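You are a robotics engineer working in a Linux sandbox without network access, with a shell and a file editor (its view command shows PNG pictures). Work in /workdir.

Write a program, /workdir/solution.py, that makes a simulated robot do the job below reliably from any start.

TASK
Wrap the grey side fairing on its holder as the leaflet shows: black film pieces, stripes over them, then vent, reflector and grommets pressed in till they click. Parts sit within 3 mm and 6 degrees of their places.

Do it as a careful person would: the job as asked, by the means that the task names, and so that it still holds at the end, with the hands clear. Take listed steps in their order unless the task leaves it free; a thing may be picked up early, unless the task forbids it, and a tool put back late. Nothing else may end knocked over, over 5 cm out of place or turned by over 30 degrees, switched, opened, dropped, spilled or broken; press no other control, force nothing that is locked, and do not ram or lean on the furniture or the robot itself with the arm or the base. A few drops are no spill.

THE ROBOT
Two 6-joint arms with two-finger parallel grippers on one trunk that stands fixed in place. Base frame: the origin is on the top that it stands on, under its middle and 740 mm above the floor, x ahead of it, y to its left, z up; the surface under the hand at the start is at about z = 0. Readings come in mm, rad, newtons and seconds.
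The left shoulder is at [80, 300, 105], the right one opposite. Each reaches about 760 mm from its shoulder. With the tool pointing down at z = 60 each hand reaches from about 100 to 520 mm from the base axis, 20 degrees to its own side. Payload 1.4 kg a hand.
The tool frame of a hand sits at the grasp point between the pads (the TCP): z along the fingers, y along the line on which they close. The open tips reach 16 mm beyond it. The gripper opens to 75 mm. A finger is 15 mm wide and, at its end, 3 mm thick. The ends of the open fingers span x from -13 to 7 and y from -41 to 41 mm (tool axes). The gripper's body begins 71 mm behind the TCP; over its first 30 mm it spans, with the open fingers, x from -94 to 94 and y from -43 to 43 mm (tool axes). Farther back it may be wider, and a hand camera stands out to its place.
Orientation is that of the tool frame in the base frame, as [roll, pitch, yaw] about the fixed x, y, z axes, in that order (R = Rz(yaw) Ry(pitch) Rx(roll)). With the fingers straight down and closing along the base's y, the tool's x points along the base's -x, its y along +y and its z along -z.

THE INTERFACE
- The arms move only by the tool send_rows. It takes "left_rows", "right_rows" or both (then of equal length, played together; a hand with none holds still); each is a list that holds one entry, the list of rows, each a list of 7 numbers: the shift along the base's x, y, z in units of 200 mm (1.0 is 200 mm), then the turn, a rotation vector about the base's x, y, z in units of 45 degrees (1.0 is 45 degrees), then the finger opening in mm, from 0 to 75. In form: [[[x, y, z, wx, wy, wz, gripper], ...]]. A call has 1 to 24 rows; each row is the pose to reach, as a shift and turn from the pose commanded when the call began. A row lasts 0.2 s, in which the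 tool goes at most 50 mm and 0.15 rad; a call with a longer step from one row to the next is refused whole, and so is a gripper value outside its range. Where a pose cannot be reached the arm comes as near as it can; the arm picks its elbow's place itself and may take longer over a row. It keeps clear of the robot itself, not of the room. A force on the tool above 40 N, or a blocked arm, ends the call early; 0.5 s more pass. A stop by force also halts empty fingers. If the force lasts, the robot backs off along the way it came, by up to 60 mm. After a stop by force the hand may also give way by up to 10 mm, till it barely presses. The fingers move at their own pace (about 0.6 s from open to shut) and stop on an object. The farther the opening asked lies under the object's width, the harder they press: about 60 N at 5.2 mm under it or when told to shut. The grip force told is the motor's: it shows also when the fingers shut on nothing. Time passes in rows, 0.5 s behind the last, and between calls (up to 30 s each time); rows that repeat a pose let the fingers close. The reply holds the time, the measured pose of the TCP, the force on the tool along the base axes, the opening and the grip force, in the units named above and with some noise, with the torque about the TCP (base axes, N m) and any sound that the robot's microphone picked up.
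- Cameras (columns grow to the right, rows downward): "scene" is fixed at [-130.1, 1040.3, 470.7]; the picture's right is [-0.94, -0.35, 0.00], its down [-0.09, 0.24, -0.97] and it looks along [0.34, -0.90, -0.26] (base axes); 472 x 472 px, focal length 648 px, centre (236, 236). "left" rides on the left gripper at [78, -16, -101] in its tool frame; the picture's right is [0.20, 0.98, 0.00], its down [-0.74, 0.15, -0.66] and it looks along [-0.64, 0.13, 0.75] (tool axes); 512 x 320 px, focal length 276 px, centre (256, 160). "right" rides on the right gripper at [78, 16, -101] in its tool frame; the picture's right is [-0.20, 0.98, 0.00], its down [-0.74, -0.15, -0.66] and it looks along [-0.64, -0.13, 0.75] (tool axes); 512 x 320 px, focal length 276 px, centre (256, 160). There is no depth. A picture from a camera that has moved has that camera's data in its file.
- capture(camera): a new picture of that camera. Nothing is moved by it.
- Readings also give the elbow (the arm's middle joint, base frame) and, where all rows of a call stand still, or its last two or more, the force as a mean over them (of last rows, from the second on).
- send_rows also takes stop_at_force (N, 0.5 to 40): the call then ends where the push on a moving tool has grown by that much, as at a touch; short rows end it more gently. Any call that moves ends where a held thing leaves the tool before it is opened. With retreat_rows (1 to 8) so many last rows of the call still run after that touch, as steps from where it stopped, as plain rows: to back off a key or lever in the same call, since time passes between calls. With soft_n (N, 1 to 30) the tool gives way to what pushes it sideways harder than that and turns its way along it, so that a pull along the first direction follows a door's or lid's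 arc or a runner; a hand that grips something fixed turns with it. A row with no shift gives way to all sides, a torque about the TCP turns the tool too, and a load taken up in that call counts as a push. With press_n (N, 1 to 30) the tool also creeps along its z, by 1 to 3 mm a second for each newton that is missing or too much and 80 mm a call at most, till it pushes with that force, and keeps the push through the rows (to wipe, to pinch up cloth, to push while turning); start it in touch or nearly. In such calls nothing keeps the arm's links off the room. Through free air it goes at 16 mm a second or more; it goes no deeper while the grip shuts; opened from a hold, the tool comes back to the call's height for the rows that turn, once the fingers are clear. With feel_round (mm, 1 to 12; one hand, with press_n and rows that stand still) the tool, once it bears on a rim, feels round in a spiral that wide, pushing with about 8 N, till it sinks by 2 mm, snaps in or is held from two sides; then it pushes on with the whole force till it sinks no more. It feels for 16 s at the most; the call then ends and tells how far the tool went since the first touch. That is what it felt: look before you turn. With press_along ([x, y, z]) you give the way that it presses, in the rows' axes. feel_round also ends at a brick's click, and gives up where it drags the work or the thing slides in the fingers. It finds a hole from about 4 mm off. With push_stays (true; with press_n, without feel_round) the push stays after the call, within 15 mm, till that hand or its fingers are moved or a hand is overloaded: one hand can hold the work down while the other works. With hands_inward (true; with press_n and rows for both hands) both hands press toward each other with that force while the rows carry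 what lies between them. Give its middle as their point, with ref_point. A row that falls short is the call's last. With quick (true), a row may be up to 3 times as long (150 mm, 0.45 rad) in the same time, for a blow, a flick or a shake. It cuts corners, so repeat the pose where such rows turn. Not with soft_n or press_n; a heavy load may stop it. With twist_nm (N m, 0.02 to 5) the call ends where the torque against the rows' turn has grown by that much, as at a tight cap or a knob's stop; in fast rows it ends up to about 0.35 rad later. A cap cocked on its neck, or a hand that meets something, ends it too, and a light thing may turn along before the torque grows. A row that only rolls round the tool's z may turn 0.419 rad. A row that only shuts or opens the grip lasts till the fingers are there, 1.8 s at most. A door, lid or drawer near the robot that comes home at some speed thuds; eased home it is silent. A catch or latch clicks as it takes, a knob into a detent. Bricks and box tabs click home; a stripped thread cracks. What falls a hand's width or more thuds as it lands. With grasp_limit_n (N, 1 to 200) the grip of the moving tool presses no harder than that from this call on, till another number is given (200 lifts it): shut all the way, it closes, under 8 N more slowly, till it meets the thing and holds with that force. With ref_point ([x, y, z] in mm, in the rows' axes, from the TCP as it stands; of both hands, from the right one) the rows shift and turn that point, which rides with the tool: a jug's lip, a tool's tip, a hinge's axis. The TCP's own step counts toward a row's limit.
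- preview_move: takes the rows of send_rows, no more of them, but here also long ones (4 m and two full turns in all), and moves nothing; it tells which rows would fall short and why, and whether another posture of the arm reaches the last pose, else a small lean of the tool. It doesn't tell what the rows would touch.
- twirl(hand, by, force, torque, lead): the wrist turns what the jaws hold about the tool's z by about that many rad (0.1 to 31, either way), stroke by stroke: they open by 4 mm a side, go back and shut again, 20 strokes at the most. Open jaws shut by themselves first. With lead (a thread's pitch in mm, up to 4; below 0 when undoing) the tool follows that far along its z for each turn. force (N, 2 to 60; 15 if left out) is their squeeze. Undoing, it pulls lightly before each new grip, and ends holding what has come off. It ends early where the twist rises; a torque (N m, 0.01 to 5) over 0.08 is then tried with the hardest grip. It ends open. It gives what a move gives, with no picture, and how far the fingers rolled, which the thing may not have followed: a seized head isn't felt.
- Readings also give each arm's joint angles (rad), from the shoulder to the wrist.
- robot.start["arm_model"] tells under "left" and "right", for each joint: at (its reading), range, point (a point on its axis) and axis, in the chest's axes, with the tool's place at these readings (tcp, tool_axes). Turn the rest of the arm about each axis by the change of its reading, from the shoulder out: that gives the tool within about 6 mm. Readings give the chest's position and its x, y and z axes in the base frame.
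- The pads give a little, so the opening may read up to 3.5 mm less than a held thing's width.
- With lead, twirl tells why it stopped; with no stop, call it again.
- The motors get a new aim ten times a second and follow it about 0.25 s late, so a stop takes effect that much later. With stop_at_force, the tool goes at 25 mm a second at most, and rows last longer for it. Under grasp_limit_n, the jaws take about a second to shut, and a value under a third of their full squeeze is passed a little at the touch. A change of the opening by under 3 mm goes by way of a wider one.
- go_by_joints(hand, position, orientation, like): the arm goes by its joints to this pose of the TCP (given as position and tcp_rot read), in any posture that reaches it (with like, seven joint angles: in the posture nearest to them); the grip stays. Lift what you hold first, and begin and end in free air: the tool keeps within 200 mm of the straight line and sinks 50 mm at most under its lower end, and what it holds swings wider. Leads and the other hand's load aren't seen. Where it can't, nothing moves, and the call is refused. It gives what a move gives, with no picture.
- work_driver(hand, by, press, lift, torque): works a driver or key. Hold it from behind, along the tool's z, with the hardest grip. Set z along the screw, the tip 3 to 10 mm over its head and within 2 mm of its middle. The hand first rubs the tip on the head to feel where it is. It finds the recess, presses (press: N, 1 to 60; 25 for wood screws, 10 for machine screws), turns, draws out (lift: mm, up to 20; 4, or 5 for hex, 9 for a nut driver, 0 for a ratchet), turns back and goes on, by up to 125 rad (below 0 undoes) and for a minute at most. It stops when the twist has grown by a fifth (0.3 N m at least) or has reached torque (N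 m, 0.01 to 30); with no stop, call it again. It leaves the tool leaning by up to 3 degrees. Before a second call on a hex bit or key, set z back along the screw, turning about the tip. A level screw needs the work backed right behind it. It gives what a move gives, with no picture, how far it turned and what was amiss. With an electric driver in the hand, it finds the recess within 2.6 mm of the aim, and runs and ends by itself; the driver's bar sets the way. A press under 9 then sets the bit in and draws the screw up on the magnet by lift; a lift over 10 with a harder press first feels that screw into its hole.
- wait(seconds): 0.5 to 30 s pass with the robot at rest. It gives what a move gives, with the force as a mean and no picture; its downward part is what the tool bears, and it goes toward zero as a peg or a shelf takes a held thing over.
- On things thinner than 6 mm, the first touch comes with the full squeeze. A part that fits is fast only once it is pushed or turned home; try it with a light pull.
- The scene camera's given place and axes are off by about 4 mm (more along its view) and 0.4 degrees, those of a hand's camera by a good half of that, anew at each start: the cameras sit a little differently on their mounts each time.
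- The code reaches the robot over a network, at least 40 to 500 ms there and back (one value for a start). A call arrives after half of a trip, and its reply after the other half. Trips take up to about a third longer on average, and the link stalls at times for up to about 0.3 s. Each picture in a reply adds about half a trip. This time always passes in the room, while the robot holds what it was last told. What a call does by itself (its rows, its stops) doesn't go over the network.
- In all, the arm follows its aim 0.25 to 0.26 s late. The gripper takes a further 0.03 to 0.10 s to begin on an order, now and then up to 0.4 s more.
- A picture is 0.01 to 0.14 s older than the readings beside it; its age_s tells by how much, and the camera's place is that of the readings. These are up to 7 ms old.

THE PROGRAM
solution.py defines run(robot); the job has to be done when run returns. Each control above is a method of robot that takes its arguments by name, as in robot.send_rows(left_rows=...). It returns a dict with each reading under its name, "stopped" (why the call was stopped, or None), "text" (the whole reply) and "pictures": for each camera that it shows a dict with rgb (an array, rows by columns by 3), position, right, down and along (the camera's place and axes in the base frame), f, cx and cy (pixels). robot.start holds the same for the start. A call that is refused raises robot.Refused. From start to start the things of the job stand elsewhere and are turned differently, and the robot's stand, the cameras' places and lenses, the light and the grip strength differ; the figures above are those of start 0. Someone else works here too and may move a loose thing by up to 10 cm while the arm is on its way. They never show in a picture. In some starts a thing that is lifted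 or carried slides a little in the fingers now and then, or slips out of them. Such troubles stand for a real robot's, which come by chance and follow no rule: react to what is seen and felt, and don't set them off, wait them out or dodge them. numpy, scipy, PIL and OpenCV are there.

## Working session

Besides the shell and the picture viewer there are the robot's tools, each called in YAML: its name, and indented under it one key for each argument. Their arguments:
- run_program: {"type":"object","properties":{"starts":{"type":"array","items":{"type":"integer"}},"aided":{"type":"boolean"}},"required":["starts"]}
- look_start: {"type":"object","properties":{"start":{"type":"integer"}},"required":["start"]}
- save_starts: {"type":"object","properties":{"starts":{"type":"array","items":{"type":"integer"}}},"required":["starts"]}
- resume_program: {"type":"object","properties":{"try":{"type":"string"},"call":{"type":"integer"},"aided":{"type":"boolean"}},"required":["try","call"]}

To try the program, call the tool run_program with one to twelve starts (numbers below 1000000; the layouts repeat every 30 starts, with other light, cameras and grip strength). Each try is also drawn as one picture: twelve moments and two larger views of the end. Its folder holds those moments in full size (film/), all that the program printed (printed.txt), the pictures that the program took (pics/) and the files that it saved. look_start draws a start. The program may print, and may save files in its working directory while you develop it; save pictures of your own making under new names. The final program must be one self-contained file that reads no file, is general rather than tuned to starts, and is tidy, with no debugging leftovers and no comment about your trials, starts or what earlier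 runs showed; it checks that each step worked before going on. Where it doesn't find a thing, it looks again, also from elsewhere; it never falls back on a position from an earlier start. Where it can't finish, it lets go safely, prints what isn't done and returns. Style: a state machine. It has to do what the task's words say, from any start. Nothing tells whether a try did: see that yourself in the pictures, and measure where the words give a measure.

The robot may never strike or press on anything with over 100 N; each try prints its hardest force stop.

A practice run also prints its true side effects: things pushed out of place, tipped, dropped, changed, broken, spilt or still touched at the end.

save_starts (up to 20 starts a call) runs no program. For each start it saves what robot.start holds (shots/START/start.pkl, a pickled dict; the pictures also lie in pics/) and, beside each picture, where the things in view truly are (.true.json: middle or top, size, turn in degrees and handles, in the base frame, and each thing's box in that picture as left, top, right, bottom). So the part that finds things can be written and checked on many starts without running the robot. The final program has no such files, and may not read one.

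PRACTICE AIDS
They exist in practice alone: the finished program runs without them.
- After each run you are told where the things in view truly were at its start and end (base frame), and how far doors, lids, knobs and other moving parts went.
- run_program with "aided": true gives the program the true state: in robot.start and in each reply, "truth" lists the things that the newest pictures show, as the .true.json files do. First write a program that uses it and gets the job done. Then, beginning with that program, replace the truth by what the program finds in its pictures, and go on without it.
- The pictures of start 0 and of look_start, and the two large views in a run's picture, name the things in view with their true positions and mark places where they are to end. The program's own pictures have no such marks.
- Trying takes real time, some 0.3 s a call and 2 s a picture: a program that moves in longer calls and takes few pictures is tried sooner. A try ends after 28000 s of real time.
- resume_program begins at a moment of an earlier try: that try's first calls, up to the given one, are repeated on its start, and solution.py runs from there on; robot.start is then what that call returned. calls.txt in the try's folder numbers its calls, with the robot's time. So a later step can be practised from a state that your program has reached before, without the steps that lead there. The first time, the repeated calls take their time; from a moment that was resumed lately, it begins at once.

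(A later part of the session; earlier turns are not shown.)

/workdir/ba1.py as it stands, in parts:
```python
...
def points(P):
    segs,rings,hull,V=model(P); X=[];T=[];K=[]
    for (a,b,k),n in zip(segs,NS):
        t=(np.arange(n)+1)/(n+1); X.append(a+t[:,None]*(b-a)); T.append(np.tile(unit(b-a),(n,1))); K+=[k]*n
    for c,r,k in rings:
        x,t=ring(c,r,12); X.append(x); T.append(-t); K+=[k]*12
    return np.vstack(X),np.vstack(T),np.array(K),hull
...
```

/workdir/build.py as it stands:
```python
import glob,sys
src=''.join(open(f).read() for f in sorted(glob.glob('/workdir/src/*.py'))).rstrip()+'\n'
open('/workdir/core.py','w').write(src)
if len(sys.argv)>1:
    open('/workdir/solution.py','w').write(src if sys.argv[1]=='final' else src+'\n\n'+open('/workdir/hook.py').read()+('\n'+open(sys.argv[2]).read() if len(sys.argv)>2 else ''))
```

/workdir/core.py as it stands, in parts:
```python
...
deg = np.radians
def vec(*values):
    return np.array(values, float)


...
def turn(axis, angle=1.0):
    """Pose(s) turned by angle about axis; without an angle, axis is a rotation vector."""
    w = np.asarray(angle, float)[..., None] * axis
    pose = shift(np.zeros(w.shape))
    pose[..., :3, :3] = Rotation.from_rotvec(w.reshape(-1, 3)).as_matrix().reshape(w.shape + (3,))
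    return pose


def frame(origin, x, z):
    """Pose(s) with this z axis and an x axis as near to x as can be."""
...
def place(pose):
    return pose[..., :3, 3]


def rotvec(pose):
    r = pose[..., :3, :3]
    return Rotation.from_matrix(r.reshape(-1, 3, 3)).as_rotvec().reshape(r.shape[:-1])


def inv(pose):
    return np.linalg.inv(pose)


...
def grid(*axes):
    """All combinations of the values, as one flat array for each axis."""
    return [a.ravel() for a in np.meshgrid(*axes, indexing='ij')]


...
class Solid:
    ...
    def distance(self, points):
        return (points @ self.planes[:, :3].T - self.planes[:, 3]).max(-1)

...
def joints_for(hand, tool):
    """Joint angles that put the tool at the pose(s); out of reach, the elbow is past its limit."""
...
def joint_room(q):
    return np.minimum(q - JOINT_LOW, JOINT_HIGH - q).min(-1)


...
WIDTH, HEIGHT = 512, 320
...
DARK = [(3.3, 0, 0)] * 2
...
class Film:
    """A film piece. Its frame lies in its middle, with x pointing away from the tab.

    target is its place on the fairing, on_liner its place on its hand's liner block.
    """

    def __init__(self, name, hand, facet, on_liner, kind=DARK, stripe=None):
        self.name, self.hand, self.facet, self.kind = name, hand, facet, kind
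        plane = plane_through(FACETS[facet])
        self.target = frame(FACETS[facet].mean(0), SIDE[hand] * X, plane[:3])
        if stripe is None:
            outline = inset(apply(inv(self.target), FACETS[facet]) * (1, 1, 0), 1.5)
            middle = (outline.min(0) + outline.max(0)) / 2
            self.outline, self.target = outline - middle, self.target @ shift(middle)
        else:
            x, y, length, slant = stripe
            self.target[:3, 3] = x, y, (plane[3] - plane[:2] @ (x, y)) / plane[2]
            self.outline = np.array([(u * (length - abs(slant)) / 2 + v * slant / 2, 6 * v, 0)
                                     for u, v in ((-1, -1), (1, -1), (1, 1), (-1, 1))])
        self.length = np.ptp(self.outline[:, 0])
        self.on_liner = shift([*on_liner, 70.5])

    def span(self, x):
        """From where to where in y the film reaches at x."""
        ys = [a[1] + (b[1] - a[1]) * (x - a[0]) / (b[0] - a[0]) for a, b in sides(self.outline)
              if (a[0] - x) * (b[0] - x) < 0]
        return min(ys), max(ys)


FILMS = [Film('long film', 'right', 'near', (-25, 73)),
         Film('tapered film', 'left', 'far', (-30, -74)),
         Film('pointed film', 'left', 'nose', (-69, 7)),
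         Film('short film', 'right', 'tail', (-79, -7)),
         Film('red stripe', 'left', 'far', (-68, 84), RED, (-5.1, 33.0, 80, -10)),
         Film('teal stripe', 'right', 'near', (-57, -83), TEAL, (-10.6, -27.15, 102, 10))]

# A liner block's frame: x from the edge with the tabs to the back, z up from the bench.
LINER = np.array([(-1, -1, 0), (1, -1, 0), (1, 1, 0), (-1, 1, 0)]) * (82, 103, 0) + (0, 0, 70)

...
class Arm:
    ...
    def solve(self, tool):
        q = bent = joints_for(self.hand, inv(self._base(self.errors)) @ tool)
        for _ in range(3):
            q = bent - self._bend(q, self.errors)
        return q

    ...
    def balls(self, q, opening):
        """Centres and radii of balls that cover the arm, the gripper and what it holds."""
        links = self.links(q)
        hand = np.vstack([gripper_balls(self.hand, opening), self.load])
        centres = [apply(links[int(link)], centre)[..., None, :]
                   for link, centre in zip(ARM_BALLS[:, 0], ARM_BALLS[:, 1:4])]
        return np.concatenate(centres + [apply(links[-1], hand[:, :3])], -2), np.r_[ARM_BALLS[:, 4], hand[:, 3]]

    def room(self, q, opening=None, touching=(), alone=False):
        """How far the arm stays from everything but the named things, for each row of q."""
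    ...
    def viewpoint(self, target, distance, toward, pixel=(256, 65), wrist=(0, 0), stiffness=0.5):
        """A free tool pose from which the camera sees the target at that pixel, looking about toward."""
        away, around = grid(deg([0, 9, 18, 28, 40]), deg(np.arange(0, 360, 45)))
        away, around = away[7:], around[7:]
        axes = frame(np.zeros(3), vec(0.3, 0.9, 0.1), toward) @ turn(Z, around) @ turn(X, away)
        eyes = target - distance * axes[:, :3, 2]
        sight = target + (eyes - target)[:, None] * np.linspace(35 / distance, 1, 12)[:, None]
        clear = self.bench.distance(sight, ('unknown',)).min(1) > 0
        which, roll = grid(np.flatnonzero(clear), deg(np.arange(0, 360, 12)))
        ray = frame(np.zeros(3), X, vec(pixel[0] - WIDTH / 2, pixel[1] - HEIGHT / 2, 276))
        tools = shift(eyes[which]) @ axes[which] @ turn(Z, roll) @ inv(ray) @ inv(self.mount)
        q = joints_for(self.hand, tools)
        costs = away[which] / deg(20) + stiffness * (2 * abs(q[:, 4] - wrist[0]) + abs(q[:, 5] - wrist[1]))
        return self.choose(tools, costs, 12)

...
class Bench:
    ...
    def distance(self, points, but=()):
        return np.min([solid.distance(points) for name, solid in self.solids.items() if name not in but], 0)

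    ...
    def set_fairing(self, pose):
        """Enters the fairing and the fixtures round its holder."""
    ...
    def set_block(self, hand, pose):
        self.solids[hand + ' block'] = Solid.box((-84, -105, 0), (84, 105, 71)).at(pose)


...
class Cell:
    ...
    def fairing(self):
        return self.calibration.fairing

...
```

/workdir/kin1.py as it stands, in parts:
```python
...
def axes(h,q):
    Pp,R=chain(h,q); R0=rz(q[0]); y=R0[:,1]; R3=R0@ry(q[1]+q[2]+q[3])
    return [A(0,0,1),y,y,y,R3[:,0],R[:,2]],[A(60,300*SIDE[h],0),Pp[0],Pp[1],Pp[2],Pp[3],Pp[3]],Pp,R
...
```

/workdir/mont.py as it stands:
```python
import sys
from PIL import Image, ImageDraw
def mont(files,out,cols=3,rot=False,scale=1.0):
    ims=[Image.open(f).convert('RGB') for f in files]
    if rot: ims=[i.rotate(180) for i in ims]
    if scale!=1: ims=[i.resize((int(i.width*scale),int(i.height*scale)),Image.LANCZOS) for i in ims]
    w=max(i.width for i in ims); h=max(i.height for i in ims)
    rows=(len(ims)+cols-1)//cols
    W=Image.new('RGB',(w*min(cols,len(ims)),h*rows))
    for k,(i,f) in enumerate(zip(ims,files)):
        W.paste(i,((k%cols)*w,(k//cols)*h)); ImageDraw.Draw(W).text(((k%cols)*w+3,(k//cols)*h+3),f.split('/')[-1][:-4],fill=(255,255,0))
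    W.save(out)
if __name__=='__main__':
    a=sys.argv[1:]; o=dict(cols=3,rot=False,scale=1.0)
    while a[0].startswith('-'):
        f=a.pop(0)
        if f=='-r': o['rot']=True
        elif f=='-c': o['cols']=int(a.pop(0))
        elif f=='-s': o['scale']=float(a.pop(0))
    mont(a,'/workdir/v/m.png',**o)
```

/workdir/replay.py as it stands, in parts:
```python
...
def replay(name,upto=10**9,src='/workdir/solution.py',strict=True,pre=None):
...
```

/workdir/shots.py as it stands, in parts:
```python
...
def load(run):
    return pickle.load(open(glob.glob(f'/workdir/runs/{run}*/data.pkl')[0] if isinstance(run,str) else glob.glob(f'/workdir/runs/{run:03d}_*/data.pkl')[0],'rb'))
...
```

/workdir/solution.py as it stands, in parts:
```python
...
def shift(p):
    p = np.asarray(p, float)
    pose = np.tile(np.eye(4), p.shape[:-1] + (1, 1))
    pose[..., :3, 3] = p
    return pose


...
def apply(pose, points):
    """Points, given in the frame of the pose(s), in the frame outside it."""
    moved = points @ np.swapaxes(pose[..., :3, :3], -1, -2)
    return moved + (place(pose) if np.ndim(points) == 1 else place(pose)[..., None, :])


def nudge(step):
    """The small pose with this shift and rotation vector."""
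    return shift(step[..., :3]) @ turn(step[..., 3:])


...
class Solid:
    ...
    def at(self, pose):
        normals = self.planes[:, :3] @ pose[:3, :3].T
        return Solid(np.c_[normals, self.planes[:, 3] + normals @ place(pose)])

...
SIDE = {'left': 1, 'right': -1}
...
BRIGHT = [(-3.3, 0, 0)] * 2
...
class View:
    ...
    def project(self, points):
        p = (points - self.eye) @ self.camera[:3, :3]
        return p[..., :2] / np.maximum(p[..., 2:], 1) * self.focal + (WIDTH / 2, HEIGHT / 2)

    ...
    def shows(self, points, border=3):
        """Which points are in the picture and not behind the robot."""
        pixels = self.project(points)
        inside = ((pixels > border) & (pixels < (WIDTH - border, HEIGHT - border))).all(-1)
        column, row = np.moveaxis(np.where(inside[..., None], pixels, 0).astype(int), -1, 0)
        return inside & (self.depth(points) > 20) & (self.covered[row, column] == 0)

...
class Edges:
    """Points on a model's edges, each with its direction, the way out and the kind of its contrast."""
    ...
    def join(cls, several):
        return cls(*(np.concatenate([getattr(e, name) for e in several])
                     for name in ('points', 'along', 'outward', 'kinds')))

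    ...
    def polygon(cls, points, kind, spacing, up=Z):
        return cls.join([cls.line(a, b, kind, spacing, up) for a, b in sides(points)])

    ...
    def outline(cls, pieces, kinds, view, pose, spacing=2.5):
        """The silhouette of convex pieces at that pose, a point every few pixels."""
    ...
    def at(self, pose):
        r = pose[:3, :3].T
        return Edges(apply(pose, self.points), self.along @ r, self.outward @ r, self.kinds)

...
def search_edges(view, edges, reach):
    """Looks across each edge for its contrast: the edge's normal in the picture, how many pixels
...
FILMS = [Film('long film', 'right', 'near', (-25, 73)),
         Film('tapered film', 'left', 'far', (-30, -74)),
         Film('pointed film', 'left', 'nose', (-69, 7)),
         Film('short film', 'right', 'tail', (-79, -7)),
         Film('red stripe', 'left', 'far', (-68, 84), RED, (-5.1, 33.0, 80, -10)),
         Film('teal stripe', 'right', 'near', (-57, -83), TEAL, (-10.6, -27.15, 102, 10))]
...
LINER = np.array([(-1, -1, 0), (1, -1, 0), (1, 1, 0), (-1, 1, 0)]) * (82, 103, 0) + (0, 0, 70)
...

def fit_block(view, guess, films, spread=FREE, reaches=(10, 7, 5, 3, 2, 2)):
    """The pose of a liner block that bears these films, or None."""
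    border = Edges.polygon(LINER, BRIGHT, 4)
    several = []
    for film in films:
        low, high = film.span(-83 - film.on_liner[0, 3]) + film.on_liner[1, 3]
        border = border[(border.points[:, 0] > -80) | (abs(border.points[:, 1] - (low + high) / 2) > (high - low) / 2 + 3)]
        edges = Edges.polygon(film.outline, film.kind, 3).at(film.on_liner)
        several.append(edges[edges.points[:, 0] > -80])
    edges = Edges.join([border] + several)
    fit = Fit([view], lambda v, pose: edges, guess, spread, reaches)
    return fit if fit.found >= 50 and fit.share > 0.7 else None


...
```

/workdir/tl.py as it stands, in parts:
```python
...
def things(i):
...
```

```bash
cd /workdir; python3 - <<'EOF'
from shots import *
for r in ('002','003','005','007'):
    try:
        S=load(r)['shots']; print(r,[(i,s['tag']) for i,s in enumerate(S)][:70])
    except Exception as e: print(r,e)
EOF
python3 mont.py -c 3 -r runs/016_start3/pics/0{07,10,20,32,41}_*.png $(ls runs/016_start3/pics/*.png | tail -4)
```

```text
002 list index out of range
003 list index out of range
005 list index out of range
007 [(0, 'blockR'), (1, 'blockR'), (2, 'blockR'), (3, 'fair'), (4, 'fair'), (5, 'fair'), (6, 'fair'), (7, 'fair'), (8, 'fair'), (9, 'fair'), (10, 'fair'), (11, 'fair'), (12, 'fair'), (13, 'fair'), (14, 'fair'), (15, 'fair'), (16, 'fair'), (17, 'fair'), (18, 'fair'), (19, 'plan'), (20, 'plan'), (21, 'plan'), (22, 'plan'), (23, 'blockL'), (24, 'blockL'), (25, 'blockL'), (26, 'fair'), (27, 'fair'), (28, 'fair'), (29, 'fair'), (30, 'fair'), (31, 'fair'), (32, 'fair'), (33, 'fair'), (34, 'fair'), (35, 'fair'), (36, 'fair'), (37, 'fair'), (38, 'fair'), (39, 'fair'), (40, 'fair'), (41, 'fair'), (42, 'vent'), (43, 'vent'), (44, 'vent'), (45, 'grom'), (46, 'grom'), (47, 'refl')]
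```

View /workdir/v/m.png

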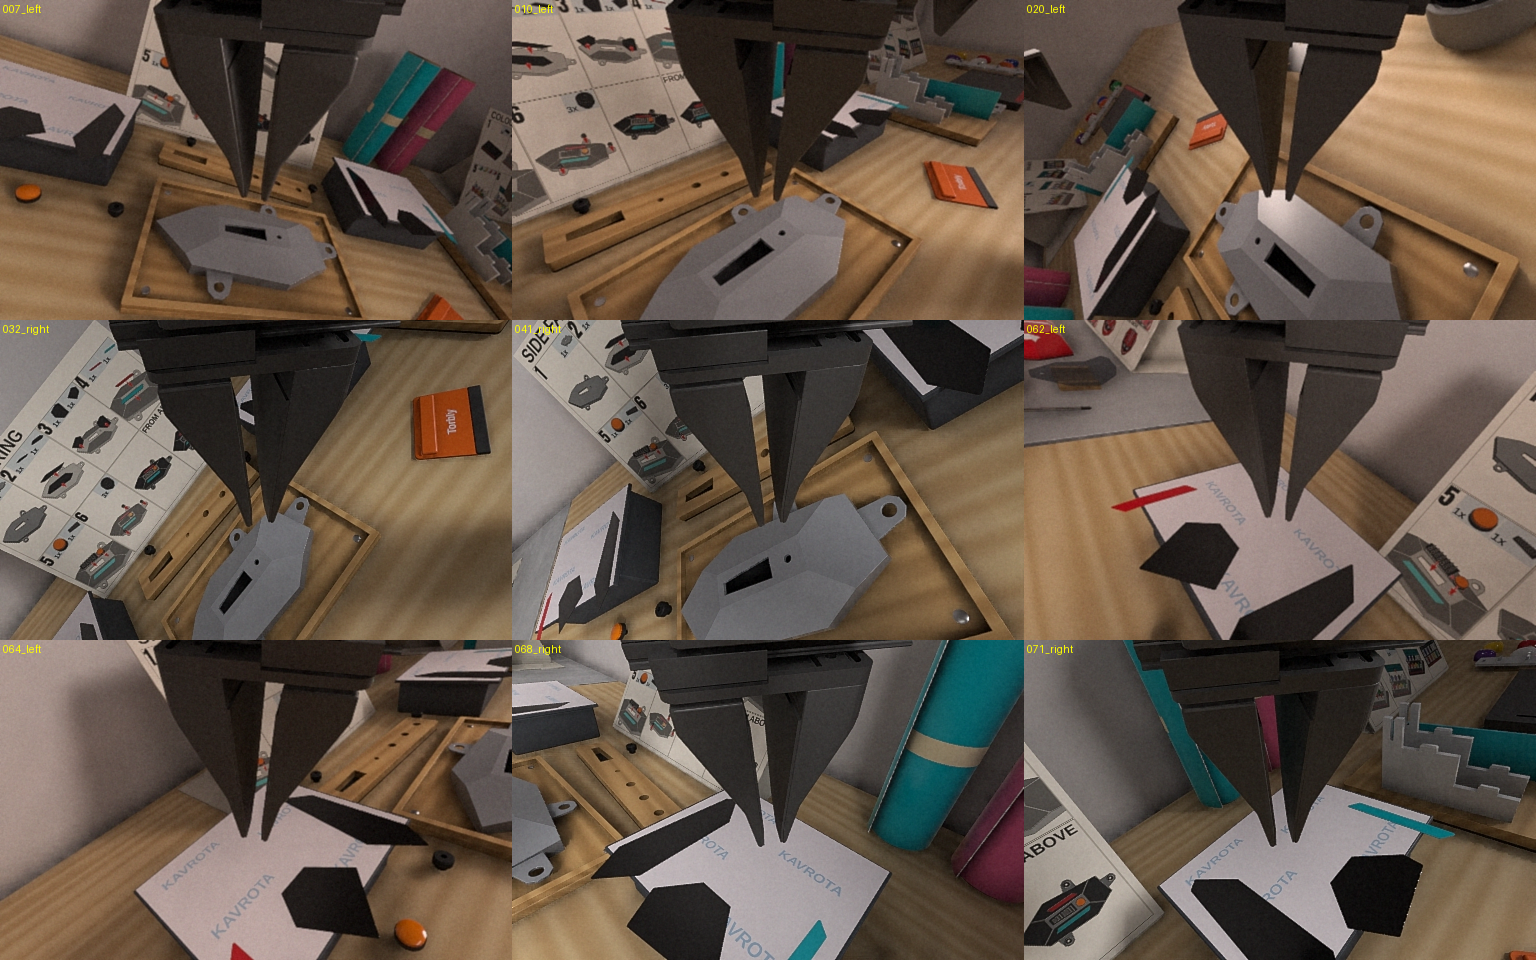

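```bash
cd /workdir; cat > /tmp/t.py <<'EOF'
import sys; sys.path.insert(0,'/workdir')
from replay import *
F=[]
def pre(G):
    f=G['fit_block']
    def g(view,guess,films,*a,**k):
        r=f(view,guess,films,*a,**k); F.append((view,r,films)); return r
    G['fit_block']=g
G,L=replay('016_start3',pre=pre,src='/workdir/runs/016_start3/solution.py'); globals().update(G)
print([ (f.name,round(f.length,1), (f.on_liner[0,3]+f.outline[:,0].min()).round(1)) for f in FILMS])
from scipy.optimize import least_squares
for hand in SIDE:
    V=[(v,r.pose,fl) for v,r,fl in F if r and fl[0].hand==hand]; films=V[0][2]
    p=np.r_[82,103,[x for f in films for x in f.on_liner[:2,3]],np.zeros(6*len(V))]
    def model(p):
        L=LINER*(p[0]/82,p[1]/103,1); E=[Edges.polygon(LINER,BRIGHT,4)]; E[0].points=E[0].points*(p[0]/82,p[1]/103,1)
        for k,f in enumerate(films):
            e=Edges.polygon(f.outline,f.kind,3); e=e[e.points[:,0]+f.on_liner[0,3]>-80]; E.append(e.at(shift([*p[2+2*k:4+2*k],70.3])))
        return Edges.join(E)
    for it in range(6):
        obs=[]
        for i,(v,P,_) in enumerate(V):
            e=model(p).at(P@nudge(p[8+6*i:14+6*i])); n,m,f=search_edges(v,e,3); f&=v.shows(e.points); obs.append((n,v.project(e.points)+n*m[:,None],f))
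        def res(p):
            e=model(p); return np.concatenate([((v.project(apply(P@nudge(p[8+6*i:14+6*i]),e.points))-obs[i][1])*obs[i][0]).sum(1)[obs[i][2]] for i,(v,P,_) in enumerate(V)])
        r=least_squares(res,p,loss='cauchy',f_scale=0.4,x_scale='jac'); p=r.x
    print(hand,p[:8],np.median(abs(r.fun)),[(p[2+2*k]+f.outline[:,0].min()).round(1) for k,f in enumerate(films)])
for f in FILMS: print(f.name,f.outline[:,:2].round(1).tolist())
EOF
python3 /tmp/t.py
```

```text
[('long film', np.float64(165.9), np.float64(-107.9)), ('tapered film', np.float64(156.5), np.float64(-108.2)), ('pointed film', np.float64(75.6), np.float64(-106.8)), ('short film', np.float64(61.4), np.float64(-109.7)), ('red stripe', np.float64(80.0), np.float64(-108.0)), ('teal stripe', np.float64(102.0), np.float64(-108.0))]
left [ 83.2  103.94 -30.17 -75.26 -71.22   8.31 -68.96  85.73] 0.09624764016028836 [np.float64(-108.4), np.float64(-109.0), np.float64(-109.0)]
right [ 83.62 103.97 -24.81  75.25 -78.38  -5.95 -57.77 -85.58] 0.07646796657275615 [np.float64(-107.7), np.float64(-109.1), np.float64(-108.8)]
long film [[47.4, -21.3], [82.9, 3.0], [74.9, 13.1], [-50.1, 21.3], [-82.9, 3.4], [-53.4, -21.3]]
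tapered film [[47.5, -20.4], [78.2, 4.1], [-35.4, 20.4], [-78.2, -4.2], [-53.4, -20.4]]
pointed film [[37.8, 19.6], [11.3, 35.4], [-37.8, 9.6], [1.4, -35.4], [37.8, -12.4]]
short film [[30.7, 16.4], [-0.7, 40.4], [-30.7, 25.5], [-20.4, -38.3], [-3.3, -40.4], [30.7, -15.8]]
red stripe [[-30.0, -6.0], [40.0, -6.0], [30.0, 6.0], [-40.0, 6.0]]
teal stripe [[-51.0, -6.0], [41.0, -6.0], [51.0, 6.0], [-41.0, 6.0]]
```

```bash
cd /workdir; cat tl.py; python3 - <<'EOF'
from tl import *
import numpy as np
for t in things(3):
    print({k:v for k,v in t.items() if k not in ('box',)}) if any(w in str(t) for w in ('film','stripe','liner','grommet','vent','reflector')) else None
EOF
```

```text
import json,pickle,numpy as np
def things(i):
    out={}
    L=[]
    for c in ('scene','left','right'):
        d=json.load(open(f'shots/{i}/pics/000_{c}.true.json'))
        for t in d['things']:
            k=(t['name'],tuple(t['centre']))
            if k not in out: out[k]=t; L.append(t)
    return L
{'name': 'long black film piece', 'centre': [434.0, -257.0, 70.0], 'size': [166.0, 42.0, 0.0], 'yaw': 180.0, 'tilt': 0, 'foot_top_z': [70.0, 71.0]}
{'name': 'teal vinyl stripe', 'centre': [402.0, -413.0, 70.0], 'size': [102.0, 12.0, 0.0], 'yaw': 180.0, 'tilt': 0, 'foot_top_z': [70.0, 71.0]}
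{'name': 'tapered black film piece', 'centre': [429.0, 196.0, 70.0], 'size': [156.0, 41.0, 0.0], 'yaw': 0.0, 'tilt': 0, 'foot_top_z': [70.0, 71.0]}
{'name': 'red vinyl stripe', 'centre': [391.0, 354.0, 70.0], 'size': [80.0, 12.0, 0.0], 'yaw': 0.0, 'tilt': 0, 'foot_top_z': [68.0, 71.0]}
{'name': 'pointed black film piece', 'centre': [390.0, 277.0, 70.0], 'size': [75.0, 71.0, 0.0], 'yaw': 0.0, 'tilt': 0, 'foot_top_z': [70.0, 71.0]}
{'name': 'short black film piece', 'centre': [380.0, -337.0, 70.0], 'size': [61.0, 81.0, 0.0], 'yaw': 180.0, 'tilt': 0, 'foot_top_z': [70.0, 71.0]}
{'name': 'black vent grille', 'centre': [193.0, 224.0, 10.0], 'size': [65.0, 28.0, 19.0], 'yaw': 10.0, 'tilt': 0, 'foot_top_z': [0.0, 19.0]}
{'name': 'orange reflector', 'centre': [343.0, 241.0, 10.0], 'size': [24.0, 24.0, 20.0], 'yaw': 175.0, 'tilt': 0, 'foot_top_z': [0.0, 20.0]}
{'name': 'rubber grommet', 'centre': [345.0, 146.0, 9.0], 'size': [19.0, 19.0, 17.0], 'yaw': 39.0, 'tilt': 0, 'foot_top_z': [0.0, 17.0]}
{'name': 'rubber grommet', 'centre': [547.0, 66.0, 9.0], 'size': [19.0, 19.0, 17.0], 'yaw': -1.0, 'tilt': 0, 'foot_top_z': [0.0, 17.0]}
{'name': 'rubber grommet', 'centre': [481.0, -183.0, 16.0], 'size': [19.0, 19.0, 17.0], 'yaw': -51.0, 'tilt': 5, 'foot_top_z': [6.0, 26.0]}
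{'name': 'liner block', 'centre': [459.0, 270.0, 35.0], 'size': [210.0, 168.0, 70.0], 'yaw': -90.0, 'tilt': 0, 'foot_top_z': [0.0, 70.0]}
{'name': 'liner block', 'centre': [459.0, -330.0, 35.0], 'size': [210.0, 168.0, 70.0], 'yaw': -90.0, 'tilt': 0, 'foot_top_z': [0.0, 70.0]}
```

```bash
cd /workdir; python3 - <<'EOF'
import re
s=open('src/d_things.py').read()
s=s.replace("def __init__(self, name, hand, facet, on_liner, kind=DARK, stripe=None):","def __init__(self, name, hand, facet, lane, kind=DARK, stripe=None):")
s=s.replace("""        self.on_liner = shift([*on_liner, 70.5])
""","""        self.on_liner = shift([self.length / 2 - 108, lane, 70.5])
        held = 16 - self.length / 2
        self.hold = vec(held, np.mean(self.span(held - 4)), 0)
""")
for a,b in (("(-25, 73)","74.2"),("(-30, -74)","-74.2"),("(-69, 7)","8.2"),("(-79, -7)","-5.9"),("(-68, 84)","84.5"),("(-57, -83)","-84.4")): s=s.replace(a,b)
s=s.replace("(82, 103, 0)","(82.3, 102.5, 0)")
s=s.replace("target is its place on the fairing, on_liner its place on its hand's liner block.","target is its place on the fairing, on_liner its place on its hand's liner block, and hold is\n    the point of the tab that the fingertips reach.")
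open('src/d_things.py','w').write(s)
s=open('src/e_robot.py').read()
s=s.replace("""        which, roll = grid(np.flatnonzero(clear), deg(np.arange(0, 360, 12)))
        ray = frame(np.zeros(3), X, vec(pixel[0] - WIDTH / 2, pixel[1] - HEIGHT / 2, 276))
        tools = shift(eyes[which]) @ axes[which] @ turn(Z, roll) @ inv(ray) @ inv(self.mount)
        q = joints_for(self.hand, tools)
        costs = away[which] / deg(20) + stiffness * (2 * abs(q[:, 4] - wrist[0]) + abs(q[:, 5] - wrist[1]))
""","""        which, roll, scale = grid(np.flatnonzero(clear), deg(np.arange(0, 360, 12)), (1, 0.87, 0.75, 1.2))
        eyes = target + scale[:, None] * (eyes[which] - target)
        ray = frame(np.zeros(3), X, vec(pixel[0] - WIDTH / 2, pixel[1] - HEIGHT / 2, 276))
        tools = shift(eyes) @ axes[which] @ turn(Z, roll) @ inv(ray) @ inv(self.mount)
        q = joints_for(self.hand, tools)
        costs = (away[which] / deg(20) + 6 * abs(scale - 1)
                 + stiffness * (2 * abs(q[:, 4] - wrist[0]) + abs(q[:, 5] - wrist[1])))
""")
open('src/e_robot.py','w').write(s)
EOF
python3 build.py; cat > scene.py <<'EOF'
"""a Cell with the true poses of a layout, for planning tests"""
from core import *
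import pickle, tl
np.set_printoptions(precision=2,suppress=True,linewidth=200)
class R:
    def __init__(s,i): s.start=pickle.load(open(f'/workdir/shots/{i}/start.pkl','rb'))
def cell(i,cls=Cell):
    c=cls(R(i)); T=tl.things(i); f=[t for t in T if 'grey side' in t['name']]
    if f: F=shift([*f[0]['centre'][:2],0])
    else:
        for n,off in (('slotted rack',(67,-524)),('fittings board',(157,11)),('side fairing leaflet',(351,11))):
            g=[t for t in T if t['name']==n]
            if g: F=shift([*(vec(*g[0]['centre'][:2])-off),0]); break
    c.calibration.fairing=F@turn(Z,deg(-90)); c.bench.set_fairing(c.fairing); del c.bench.solids['unknown']
    for t in T:
        if t['name']=='liner block':
            h='left' if t['centre'][1]>F[1,3] else 'right'; c.blocks[h]=shift([*t['centre'][:2],0])@turn(Z,deg(t['yaw']+90)); c.bench.set_block(h,c.blocks[h])
    c.things=T
    return c
EOF
cat > /tmp/t.py <<'EOF'
import sys; sys.path.insert(0,'/workdir')
from scene import *
def pinch(pitch,psi,side): return turn(Y,pitch)@turn(Z,psi)@frame(np.zeros(3),side*Y,X)
for i in range(30):
    try: c=cell(i)
    except Exception as e: print(i,e); continue
    out=[]
    for f in FILMS:
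        if f.hand not in c.blocks: out.append('noblock'); continue
        a=c.arms[f.hand]; s=f.length-16; P=c.blocks[f.hand]@f.on_liner@shift(f.hold); Q=c.fairing@f.target@shift(f.hold)
        best=None
        for pitch,psi in sorted([(p,q) for p in (35,30,40,45,50,55) for q in (0,10,-10,20,-20,30,-30,40,-40)],key=lambda x:abs(x[0]-35)/10+abs(x[1])/15):
            G=pinch(deg(pitch),deg(psi),SIDE[f.hand])
            k=[P@G@shift(-35*Z),P@G]
            r=a.room(a.solve(np.array(k)),44,alone=True); j=joint_room(a.solve(np.array(k)))
            if r.min()<2 or j.min()<0.05: continue
            ok=True; used=[]
            for T in (P@shift([.33*s,0,.47*s]),P@shift([.66*s,0,.94*s+25]),shift(place(Q@shift([.66*s+12,0,0]))+(.94*s+20)*Z)@turn(rotvec(Q)),Q@shift([.33*s+12,0,.47*s]),Q@shift([0,0,6])):
                ps=np.array([35,30,40,25,45,20,50,15,55,10,60]); q=a.solve(T@pinch(deg(ps),deg(psi),SIDE[f.hand])); g=(a.room(q,0,alone=True)>1)&(joint_room(q)>.05)
                if not g.any(): ok=False; break
                used.append(ps[g.argmax()])
            if ok: best=f'{pitch},{psi}'+('' if set(used)=={35} else ':'+'/'.join(map(str,used))); break
        out.append(best or 'NONE')
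    print(i,place(c.fairing)[:2],*out)
EOF
python3 /tmp/t.py
```

```text
0 [ 268. -191.] NONE NONE 55,0:35/35/35/35/50 NONE 45,0 NONE
1 [318.  59.] NONE 35,30:35/35/35/35/20 NONE 35,-30:35/35/35/35/55 NONE NONE
2 [318. -41.] NONE 35,30 NONE NONE 35,10:35/35/35/35/30 NONE
3 [318. -41.] NONE 35,30 NONE NONE 35,0:35/35/30/25/20 NONE
4 [318. -41.] NONE 45,30 NONE NONE 35,0:35/35/30/25/20 NONE
5 [318. -91.] NONE 35,0:35/35/35/30/25 35,30:35/35/35/35/50 NONE 35,0:35/35/35/35/30 NONE
6 [318. -41.] NONE 35,0:35/35/30/20/15 NONE NONE 35,0:35/35/30/25/20 NONE
7 cannot access local variable 'F' where it is not associated with a value
8 [318. -91.] noblock 35,0:35/35/35/30/25 35,20 noblock 35,0:35/35/35/35/30 noblock
9 [318.  59.] NONE NONE NONE 35,-30:35/35/35/35/55 35,20:35/35/35/25/20 NONE
10 [318. -91.] NONE 35,0:35/35/35/30/25 35,30:35/35/35/35/50 NONE 35,0:35/35/35/35/30 NONE
11 [318. -41.] NONE 35,0:35/35/30/20/15 NONE NONE 35,0:35/35/30/25/20 NONE
12 [318.   9.] NONE 35,20:35/35/35/35/25 NONE NONE 30,10:35/35/30/25/20 NONE
13 cannot access local variable 'F' where it is not associated with a value
14 [318. -41.] NONE 35,10:35/35/35/30/25 NONE NONE 35,10:35/35/35/35/30 NONE
15 [ 318. -141.] NONE 35,0:35/35/35/35/30 35,20:35/35/35/35/45 NONE 35,0 NONE
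16 [318. -91.] NONE 35,20:35/35/35/35/40 35,30:35/35/35/35/50 NONE 35,0:35/35/35/35/30 NONE
17 cannot access local variable 'F' where it is not associated with a value
18 [318. -41.] NONE 45,30 NONE NONE 35,0:35/35/30/25/20 NONE
19 [318. -41.] NONE 35,0:35/35/30/20/15 NONE NONE 35,0:35/35/30/25/20 NONE
20 [ 268. -141.] NONE 35,0 35,10:35/35/35/35/50 NONE 35,0 NONE
21 [318. -91.] noblock 35,0:35/35/35/30/25 NONE noblock 45,0:35/35/35/35/30 noblock
22 [318. -91.] NONE 35,0:35/35/35/30/25 35,30:35/35/35/35/50 NONE 35,10 NONE
23 [ 318. -141.] noblock 45,0:35/35/35/35/30 35,20:35/35/35/35/50 noblock 35,0 noblock
24 [ 318. -141.] NONE 35,0:35/35/35/35/30 35,20:35/35/35/35/45 NONE 35,0 NONE
25 [318. -41.] NONE 35,10:35/35/35/30/25 NONE NONE 50,0:35/35/30/25/20 NONE
26 cannot access local variable 'F' where it is not associated with a value
27 [318. -41.] NONE 35,10:35/35/35/30/25 NONE NONE 35,0:35/35/30/25/20 NONE
28 [318.  59.] NONE 45,40:35/35/35/35/30 NONE 35,-30:35/35/35/35/55 35,20:35/35/35/25/20 NONE
29 [ 318. -141.] NONE 35,0:35/35/35/35/30 35,20 NONE 35,0 NONE
```

```bash
cd /workdir; python3 - <<'EOF'
s=open('scene.py').read()
s=s.replace("""    c.calibration.fairing=F""","""    if i in FIX: F=shift([*FIX[i],0])
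    c.calibration.fairing=F""").replace("class R:","FIX={7:(318,-241),13:(318,-191),17:(318,-191),26:(318,-191)}\nclass R:")
s+='''
def why(a,q,opening):
    c,r=a.balls(q[None],opening); d={n:(s.distance(c[0])-r) for n,s in a.bench.solids.items()}; n=min(d,key=lambda n:d[n].min())
    return f'q {np.degrees(q).round()} jroom {joint_room(q):.2f} room {a.room(q[None],opening,alone=True)[0]:.1f} {n} {d[n].min():.1f} ball {d[n].argmin()}/{len(r)}'
'''
open('scene.py','w').write(s)
EOF
cat > /tmp/t.py <<'EOF'
import sys; sys.path.insert(0,'/workdir')
from scene import *
for i in (7,13,17,26,8,21,23): print(i,[(t['name'],t['centre']) for t in tl.things(i) if any(w in t['name'] for w in ('panel','block','header'))])
def pinch(pitch,psi,side): return turn(Y,pitch)@turn(Z,psi)@frame(np.zeros(3),side*Y,X)
c=cell(3)
for f in FILMS[:4]:
        a=c.arms[f.hand]; s=f.length-16; P=c.blocks[f.hand]@f.on_liner@shift(f.hold); Q=c.fairing@f.target@shift(f.hold)
        G=pinch(deg(35),0,SIDE[f.hand]); print(f.name)
        for k,T in enumerate((P@G@shift(-35*Z)@inv(G),P,P@shift([.33*s,0,.47*s]),P@shift([.66*s,0,.94*s+25]),shift(place(Q@shift([.66*s+12,0,0]))+(.94*s+20)*Z)@turn(rotvec(Q)),Q@shift([.33*s+12,0,.47*s]),Q@shift([0,0,6]))):
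            print(place(T).round(),why(a,a.solve(T@G),44 if k<2 else 0))
EOF
python3 /tmp/t.py
```

```text
7 [('liner block', [450.0, 102.0, 35.0]), ('liner block', [452.0, -542.0, 35.0]), ('stepped side panel', [394.0, -720.0, 64.0])]
13 [('liner block', [426.0, 327.0, 35.0]), ('liner block', [427.0, -291.0, 35.0]), ('stepped side panel', [394.0, -470.0, 64.0]), ('stepped side panel', [394.0, -515.0, 64.0])]
17 [('liner block', [460.0, 313.0, 35.0]), ('liner block', [470.0, -288.0, 35.0]), ('stepped side panel', [394.0, -470.0, 64.0]), ('stepped side panel', [394.0, -515.0, 64.0])]
26 [('liner block', [434.0, -315.0, 35.0]), ('liner block', [359.0, 386.0, 35.0]), ('stepped side panel', [394.0, -470.0, 64.0]), ('stepped side panel', [394.0, -515.0, 64.0])]
8 [('liner block', [484.0, 255.0, 35.0]), ('stepped side panel', [394.0, -570.0, 64.0]), ('stepped side panel', [394.0, -615.0, 64.0])]
21 [('liner block', [394.0, 279.0, 35.0]), ('stepped side panel', [394.0, -570.0, 64.0]), ('stepped side panel', [394.0, -615.0, 64.0])]
23 [('liner block', [377.0, 197.0, 35.0]), ('stepped side panel', [394.0, -620.0, 64.0]), ('stepped side panel', [394.0, -665.0, 64.0])]
long film
[ 338. -254.   91.] q [ 35. -38. 158.  10.  28. -68.] jroom 0.30 room 37.8 right block 37.8 ball 15/168
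[ 367. -254.   70.] q [ 30. -27. 159.  -3.  24. -72.] jroom 0.28 room 17.7 right block 17.7 ball 15/168
[ 416. -254.  141.] q [ 23. -22. 139.  10.  19. -76.] jroom 0.62 room 67.4 right block 67.4 ball 14/168
[ 466. -254.  236.] q [ 19. -13. 111.  28.  16. -79.] jroom 0.69 room 124.7 holder 124.7 ball 0/168
[281.  14. 195.] q [  48.  -25.  133.   18.  -24. -129.] jroom -0.20 room -inf pole 70.1 ball 8/168
[258. -36. 101.] q [  43.  -33.  159.    2.  -28. -133.] jroom -0.26 room -inf holder 59.2 ball 155/168
[279. -97.  40.] q [  20.  -23.  168.   -5.  -45. -152.] jroom -0.60 room -inf fairing 3.5 ball 14/168
tapered film
[338. 191.  91.] q [-50. -23. 150.  11. -39.  56.] jroom 0.44 room 37.8 left block 37.8 ball 13/168
[367. 191.  70.] q [-44. -15. 151.  -1. -35.  61.] jroom 0.43 room 17.7 left block 17.7 ball 13/168
[413. 191. 137.] q [-37. -14. 134.  11. -29.  67.] jroom 0.72 room 63.0 left block 63.0 ball 16/168
[460. 191. 228.] q [-31.  -8. 109.  28. -25.  71.] jroom 0.83 room 121.0 pole 121.0 ball 6/168
[354. -79. 188.] q [-39.  12.  92.  43.  50. 115.] jroom 0.05 room 102.2 pole 102.2 ball 4/168
[376. -32.  98.] q [-31.  15. 107.  33.  53. 126.] jroom -0.15 room -inf fairing 63.5 ball 16/168
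[356.  26.  42.] q [-23.  14. 122.  29.  56. 138.] jroom -0.36 room -inf fairing 3.5 ball 16/168
pointed film
[338. 284.  91.] q [-25. -44. 160.  11. -20.  75.] jroom 0.26 room 37.8 left block 37.8 ball 13/168
[367. 284.  70.] q [-21. -31. 161.  -3. -17.  78.] jroom 0.24 room 17.7 left block 17.7 ball 13/168
[387. 284.  98.] q [-19. -29. 153.   2. -15.  79.] jroom 0.38 room 25.0 left block 25.0 ball 16/168
[406. 284. 151.] q [-17. -28. 140.  14. -14.  80.] jroom 0.60 room 78.0 left block 78.0 ball 16/168
[323.  27. 116.] q [-26. -11. 145.   0.  56. 129.] jroom -0.19 room -inf left block 35.8 ball 162/168
[323.  52.  63.] q [-20.  -3. 151.  -8.  60. 137.] jroom -0.33 room -inf left block 0.2 ball 165/168
[323.  79.  35.] q [-14.   3. 153.  -5.  64. 148.] jroom -0.52 room -inf left block -28.0 ball 165/168
short film
[ 338. -339.   91.] q [  2. -50. 162.  12.   2. -89.] jroom 0.22 room 37.8 right block 37.8 ball 15/168
[ 367. -339.   70.] q [  2. -36. 163.  -3.   1. -89.] jroom 0.21 room 17.7 right block 17.7 ball 15/168
[ 382. -339.   92.] q [  2. -33. 157.   1.   1. -89.] jroom 0.31 room 18.3 right block 18.3 ball 14/168
[ 397. -339.  138.] q [  1. -32. 146.  11.   1. -89.] jroom 0.50 room 64.6 right block 64.6 ball 14/168
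[325. -89. 103.] q [  10.   -9.  145.   18.  -68. -152.] jroom -0.60 room -inf right block 34.3 ball 164/168
[ 325. -109.   57.] q [   5.    1.  147.   18.  -69. -165.] jroom -0.83 room -inf right block -11.1 ball 165/168
[ 325. -131.   36.] q [ -1.   9. 145.  28. -70. 178.] jroom -1.05 room -inf right block -32.9 ball 165/168
```

```bash
cd /workdir; sed -i 's/FIX={.*}/FIX={7:(318,-241),13:(318,9),17:(318,9),26:(318,9)}/' scene.py; cat > /tmp/t.py <<'EOF'
import sys; sys.path.insert(0,'/workdir')
from scene import *
def pinch(pitch,psi,side): return turn(Y,pitch)@turn(Z,psi)@frame(np.zeros(3),side*Y,X)
for i in range(30):
    c=cell(i)
    out=[]
    for f in FILMS:
        if f.hand not in c.blocks: out.append('noblock'); continue
        a=c.arms[f.hand]; s=f.length-16; P=c.blocks[f.hand]@f.on_liner@shift(f.hold); Q=c.fairing@f.target@shift(f.hold)
        best=None
        for pitch,psi,side in sorted([(p,q,sd) for p in (35,30,40,45,50,55) for q in (0,10,-10,20,-20,30,-30,40,-40,50,-50) for sd in (1,-1)],key=lambda x:abs(x[0]-35)/10+abs(x[1])/15):
            G=pinch(deg(pitch),deg(psi)*SIDE[f.hand],side*SIDE[f.hand])
            k=[P@G@shift(-35*Z),P@G]
            j=joint_room(a.solve(np.array(k)))
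            if j.min()<0.05: continue
            r=a.room(a.solve(np.array(k)),44,alone=True)
            if r.min()<2: continue
            ok=True; used=[]
            for T in (Q@shift([0,0,6]),P@shift([.33*s,0,.47*s]),P@shift([.66*s,0,.94*s+25]),shift(place(Q@shift([.66*s+12,0,0]))+(.94*s+20)*Z)@turn(rotvec(Q)),Q@shift([.33*s+12,0,.47*s])):
                ps=np.array([35,30,40,25,45,20,50,15,55,10,60]); q=a.solve(T@pinch(deg(ps),deg(psi)*SIDE[f.hand],side*SIDE[f.hand])); g=(a.room(q,0,alone=True)>1)&(joint_room(q)>.05)
                if not g.any(): ok=False; break
                used.append(ps[g.argmax()])
            if ok: best=f'{"+-"[side<0]}{pitch},{psi}'+('' if set(used)=={35} else ':'+'/'.join(map(str,used))); break
        out.append(best or 'NONE')
    print(i,place(c.fairing)[:2],*out)
EOF
python3 /tmp/t.py
```

```text
0 [ 268. -191.] -35,-10:35/35/35/35/50 -55,-20:45/35/35/30/35 -50,0:55/35/35/35/35 -35,0:55/35/35/45/50 +45,0 NONE
1 [318.  59.] -35,0 -35,0:40/35/35/35/35 -35,0:55/35/35/35/35 -35,0:55/35/35/35/45 -35,0 -35,10
2 [318. -41.] -35,0 -35,0:45/35/35/35/35 -35,20:60/35/35/35/45 -35,0:50/35/35/35/40 -35,0 -35,20
3 [318. -41.] -35,0 -35,0:40/35/35/35/35 -35,20:60/35/35/35/45 -35,20:60/35/35/35/50 +35,0:20/35/35/30/25 -35,0:35/40/35/35/35
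4 [318. -41.] -35,0 -35,-10:50/35/35/35/35 NONE -35,30:60/35/35/35/50 +35,0:20/35/35/30/25 -35,0
5 [318. -91.] -35,0 +35,0:25/35/35/35/30 -35,0:55/35/35/35/35 -35,30:60/35/35/35/50 +35,0:30/35/35/35/35 -35,0
6 [318. -41.] -35,0 +35,0:15/35/35/30/20 -35,0:55/35/35/35/35 -35,20:60/35/35/35/50 +35,0:20/35/35/30/25 -35,0
7 [ 318. -241.] -35,0 +35,0 -35,0:55/35/35/35/35 -35,20:60/35/35/35/50 +35,0 -35,10
8 [318. -91.] noblock +35,0:25/35/35/35/30 -35,0:45/35/35/35/35 noblock +35,0:30/35/35/35/35 noblock
9 [318.  59.] -35,-10 NONE NONE +35,30:55/35/35/35/35 -35,10 -35,0
10 [318. -91.] -35,0 +35,0:25/35/35/35/30 -35,0:55/35/35/35/35 -35,30:60/35/35/35/50 +35,0:30/35/35/35/35 -35,0
11 [318. -41.] -35,0 +35,0:15/35/35/30/20 -35,0:45/35/35/35/35 -35,30:60/35/35/35/50 +35,0:20/35/35/30/25 -35,0
12 [318.   9.] -35,0 -35,0 -35,0:55/35/35/35/35 -35,0:60/35/35/35/45 -35,0 -35,10
13 [318.   9.] -35,0 -35,0 -35,20:60/35/35/35/45 NONE -35,0 -35,0
14 [318. -41.] -35,0 -35,0 -35,0:55/35/35/35/35 NONE -35,0 -35,0
15 [ 318. -141.] -35,0 +35,0:30/35/35/35/35 +35,20:45/35/35/35/35 -35,0:55/35/35/35/45 +35,0 -35,0
16 [318. -91.] -35,0 +35,20:40/35/35/35/35 +35,30:50/35/35/35/35 -35,20:60/35/35/35/50 +35,0:30/35/35/35/35 -35,0
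17 [318.   9.] -35,0 -35,0:40/35/35/35/35 -35,20:60/35/35/35/45 -35,20:60/35/35/35/50 -35,0 -35,10
18 [318. -41.] -35,0 +45,30 NONE -35,0:55/35/35/35/45 +35,0:20/35/35/30/25 -35,0
19 [318. -41.] -35,0 +35,0:15/35/35/30/20 -35,0:60/35/35/35/35 -35,0:55/35/35/35/45 +35,0:20/35/35/30/25 -30,0
20 [ 268. -141.] -35,0:55/35/35/35/35 +35,0 -35,0:55/35/35/35/35 -35,-10:60/35/35/45/50 +35,0 -30,10:35/40/35/35/35
21 [318. -91.] noblock +35,0:25/35/35/35/30 -45,-30:50/35/35/35/35 noblock +45,0:30/35/35/35/35 noblock
22 [318. -91.] -35,0 +35,0:25/35/35/35/30 -35,0:45/35/35/35/35 -35,20:60/35/35/35/50 -35,0 -35,0:35/40/35/35/35
23 [ 318. -141.] noblock -35,-10:45/35/35/30/35 -35,10:60/35/35/35/35 noblock +35,0 noblock
24 [ 318. -141.] -35,0 +35,0:30/35/35/35/35 -35,0:60/35/35/35/35 -35,0:55/35/35/35/45 +35,0 -35,10
25 [318. -41.] -35,0 +35,10:25/35/35/35/30 -45,-20:40/35/35/35/35 -35,20:60/35/35/35/50 -45,0 -35,0
26 [318.   9.] -35,0 -35,-10 -45,0:45/35/35/35/35 -35,0:55/35/35/35/45 -40,0 -35,0
27 [318. -41.] -35,0 -35,0 -35,0:50/35/35/35/35 -35,-10:60/35/35/35/45 +35,0:20/35/35/30/25 -35,0
28 [318.  59.] -35,0 -35,0:40/35/35/35/35 -35,30:60/35/35/35/45 -35,-10:60/35/35/35/45 -35,0 -35,20
29 [ 318. -141.] -35,0 +35,0:30/35/35/35/35 +35,20 -35,30:60/35/35/35/50 +35,0 -35,20
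```

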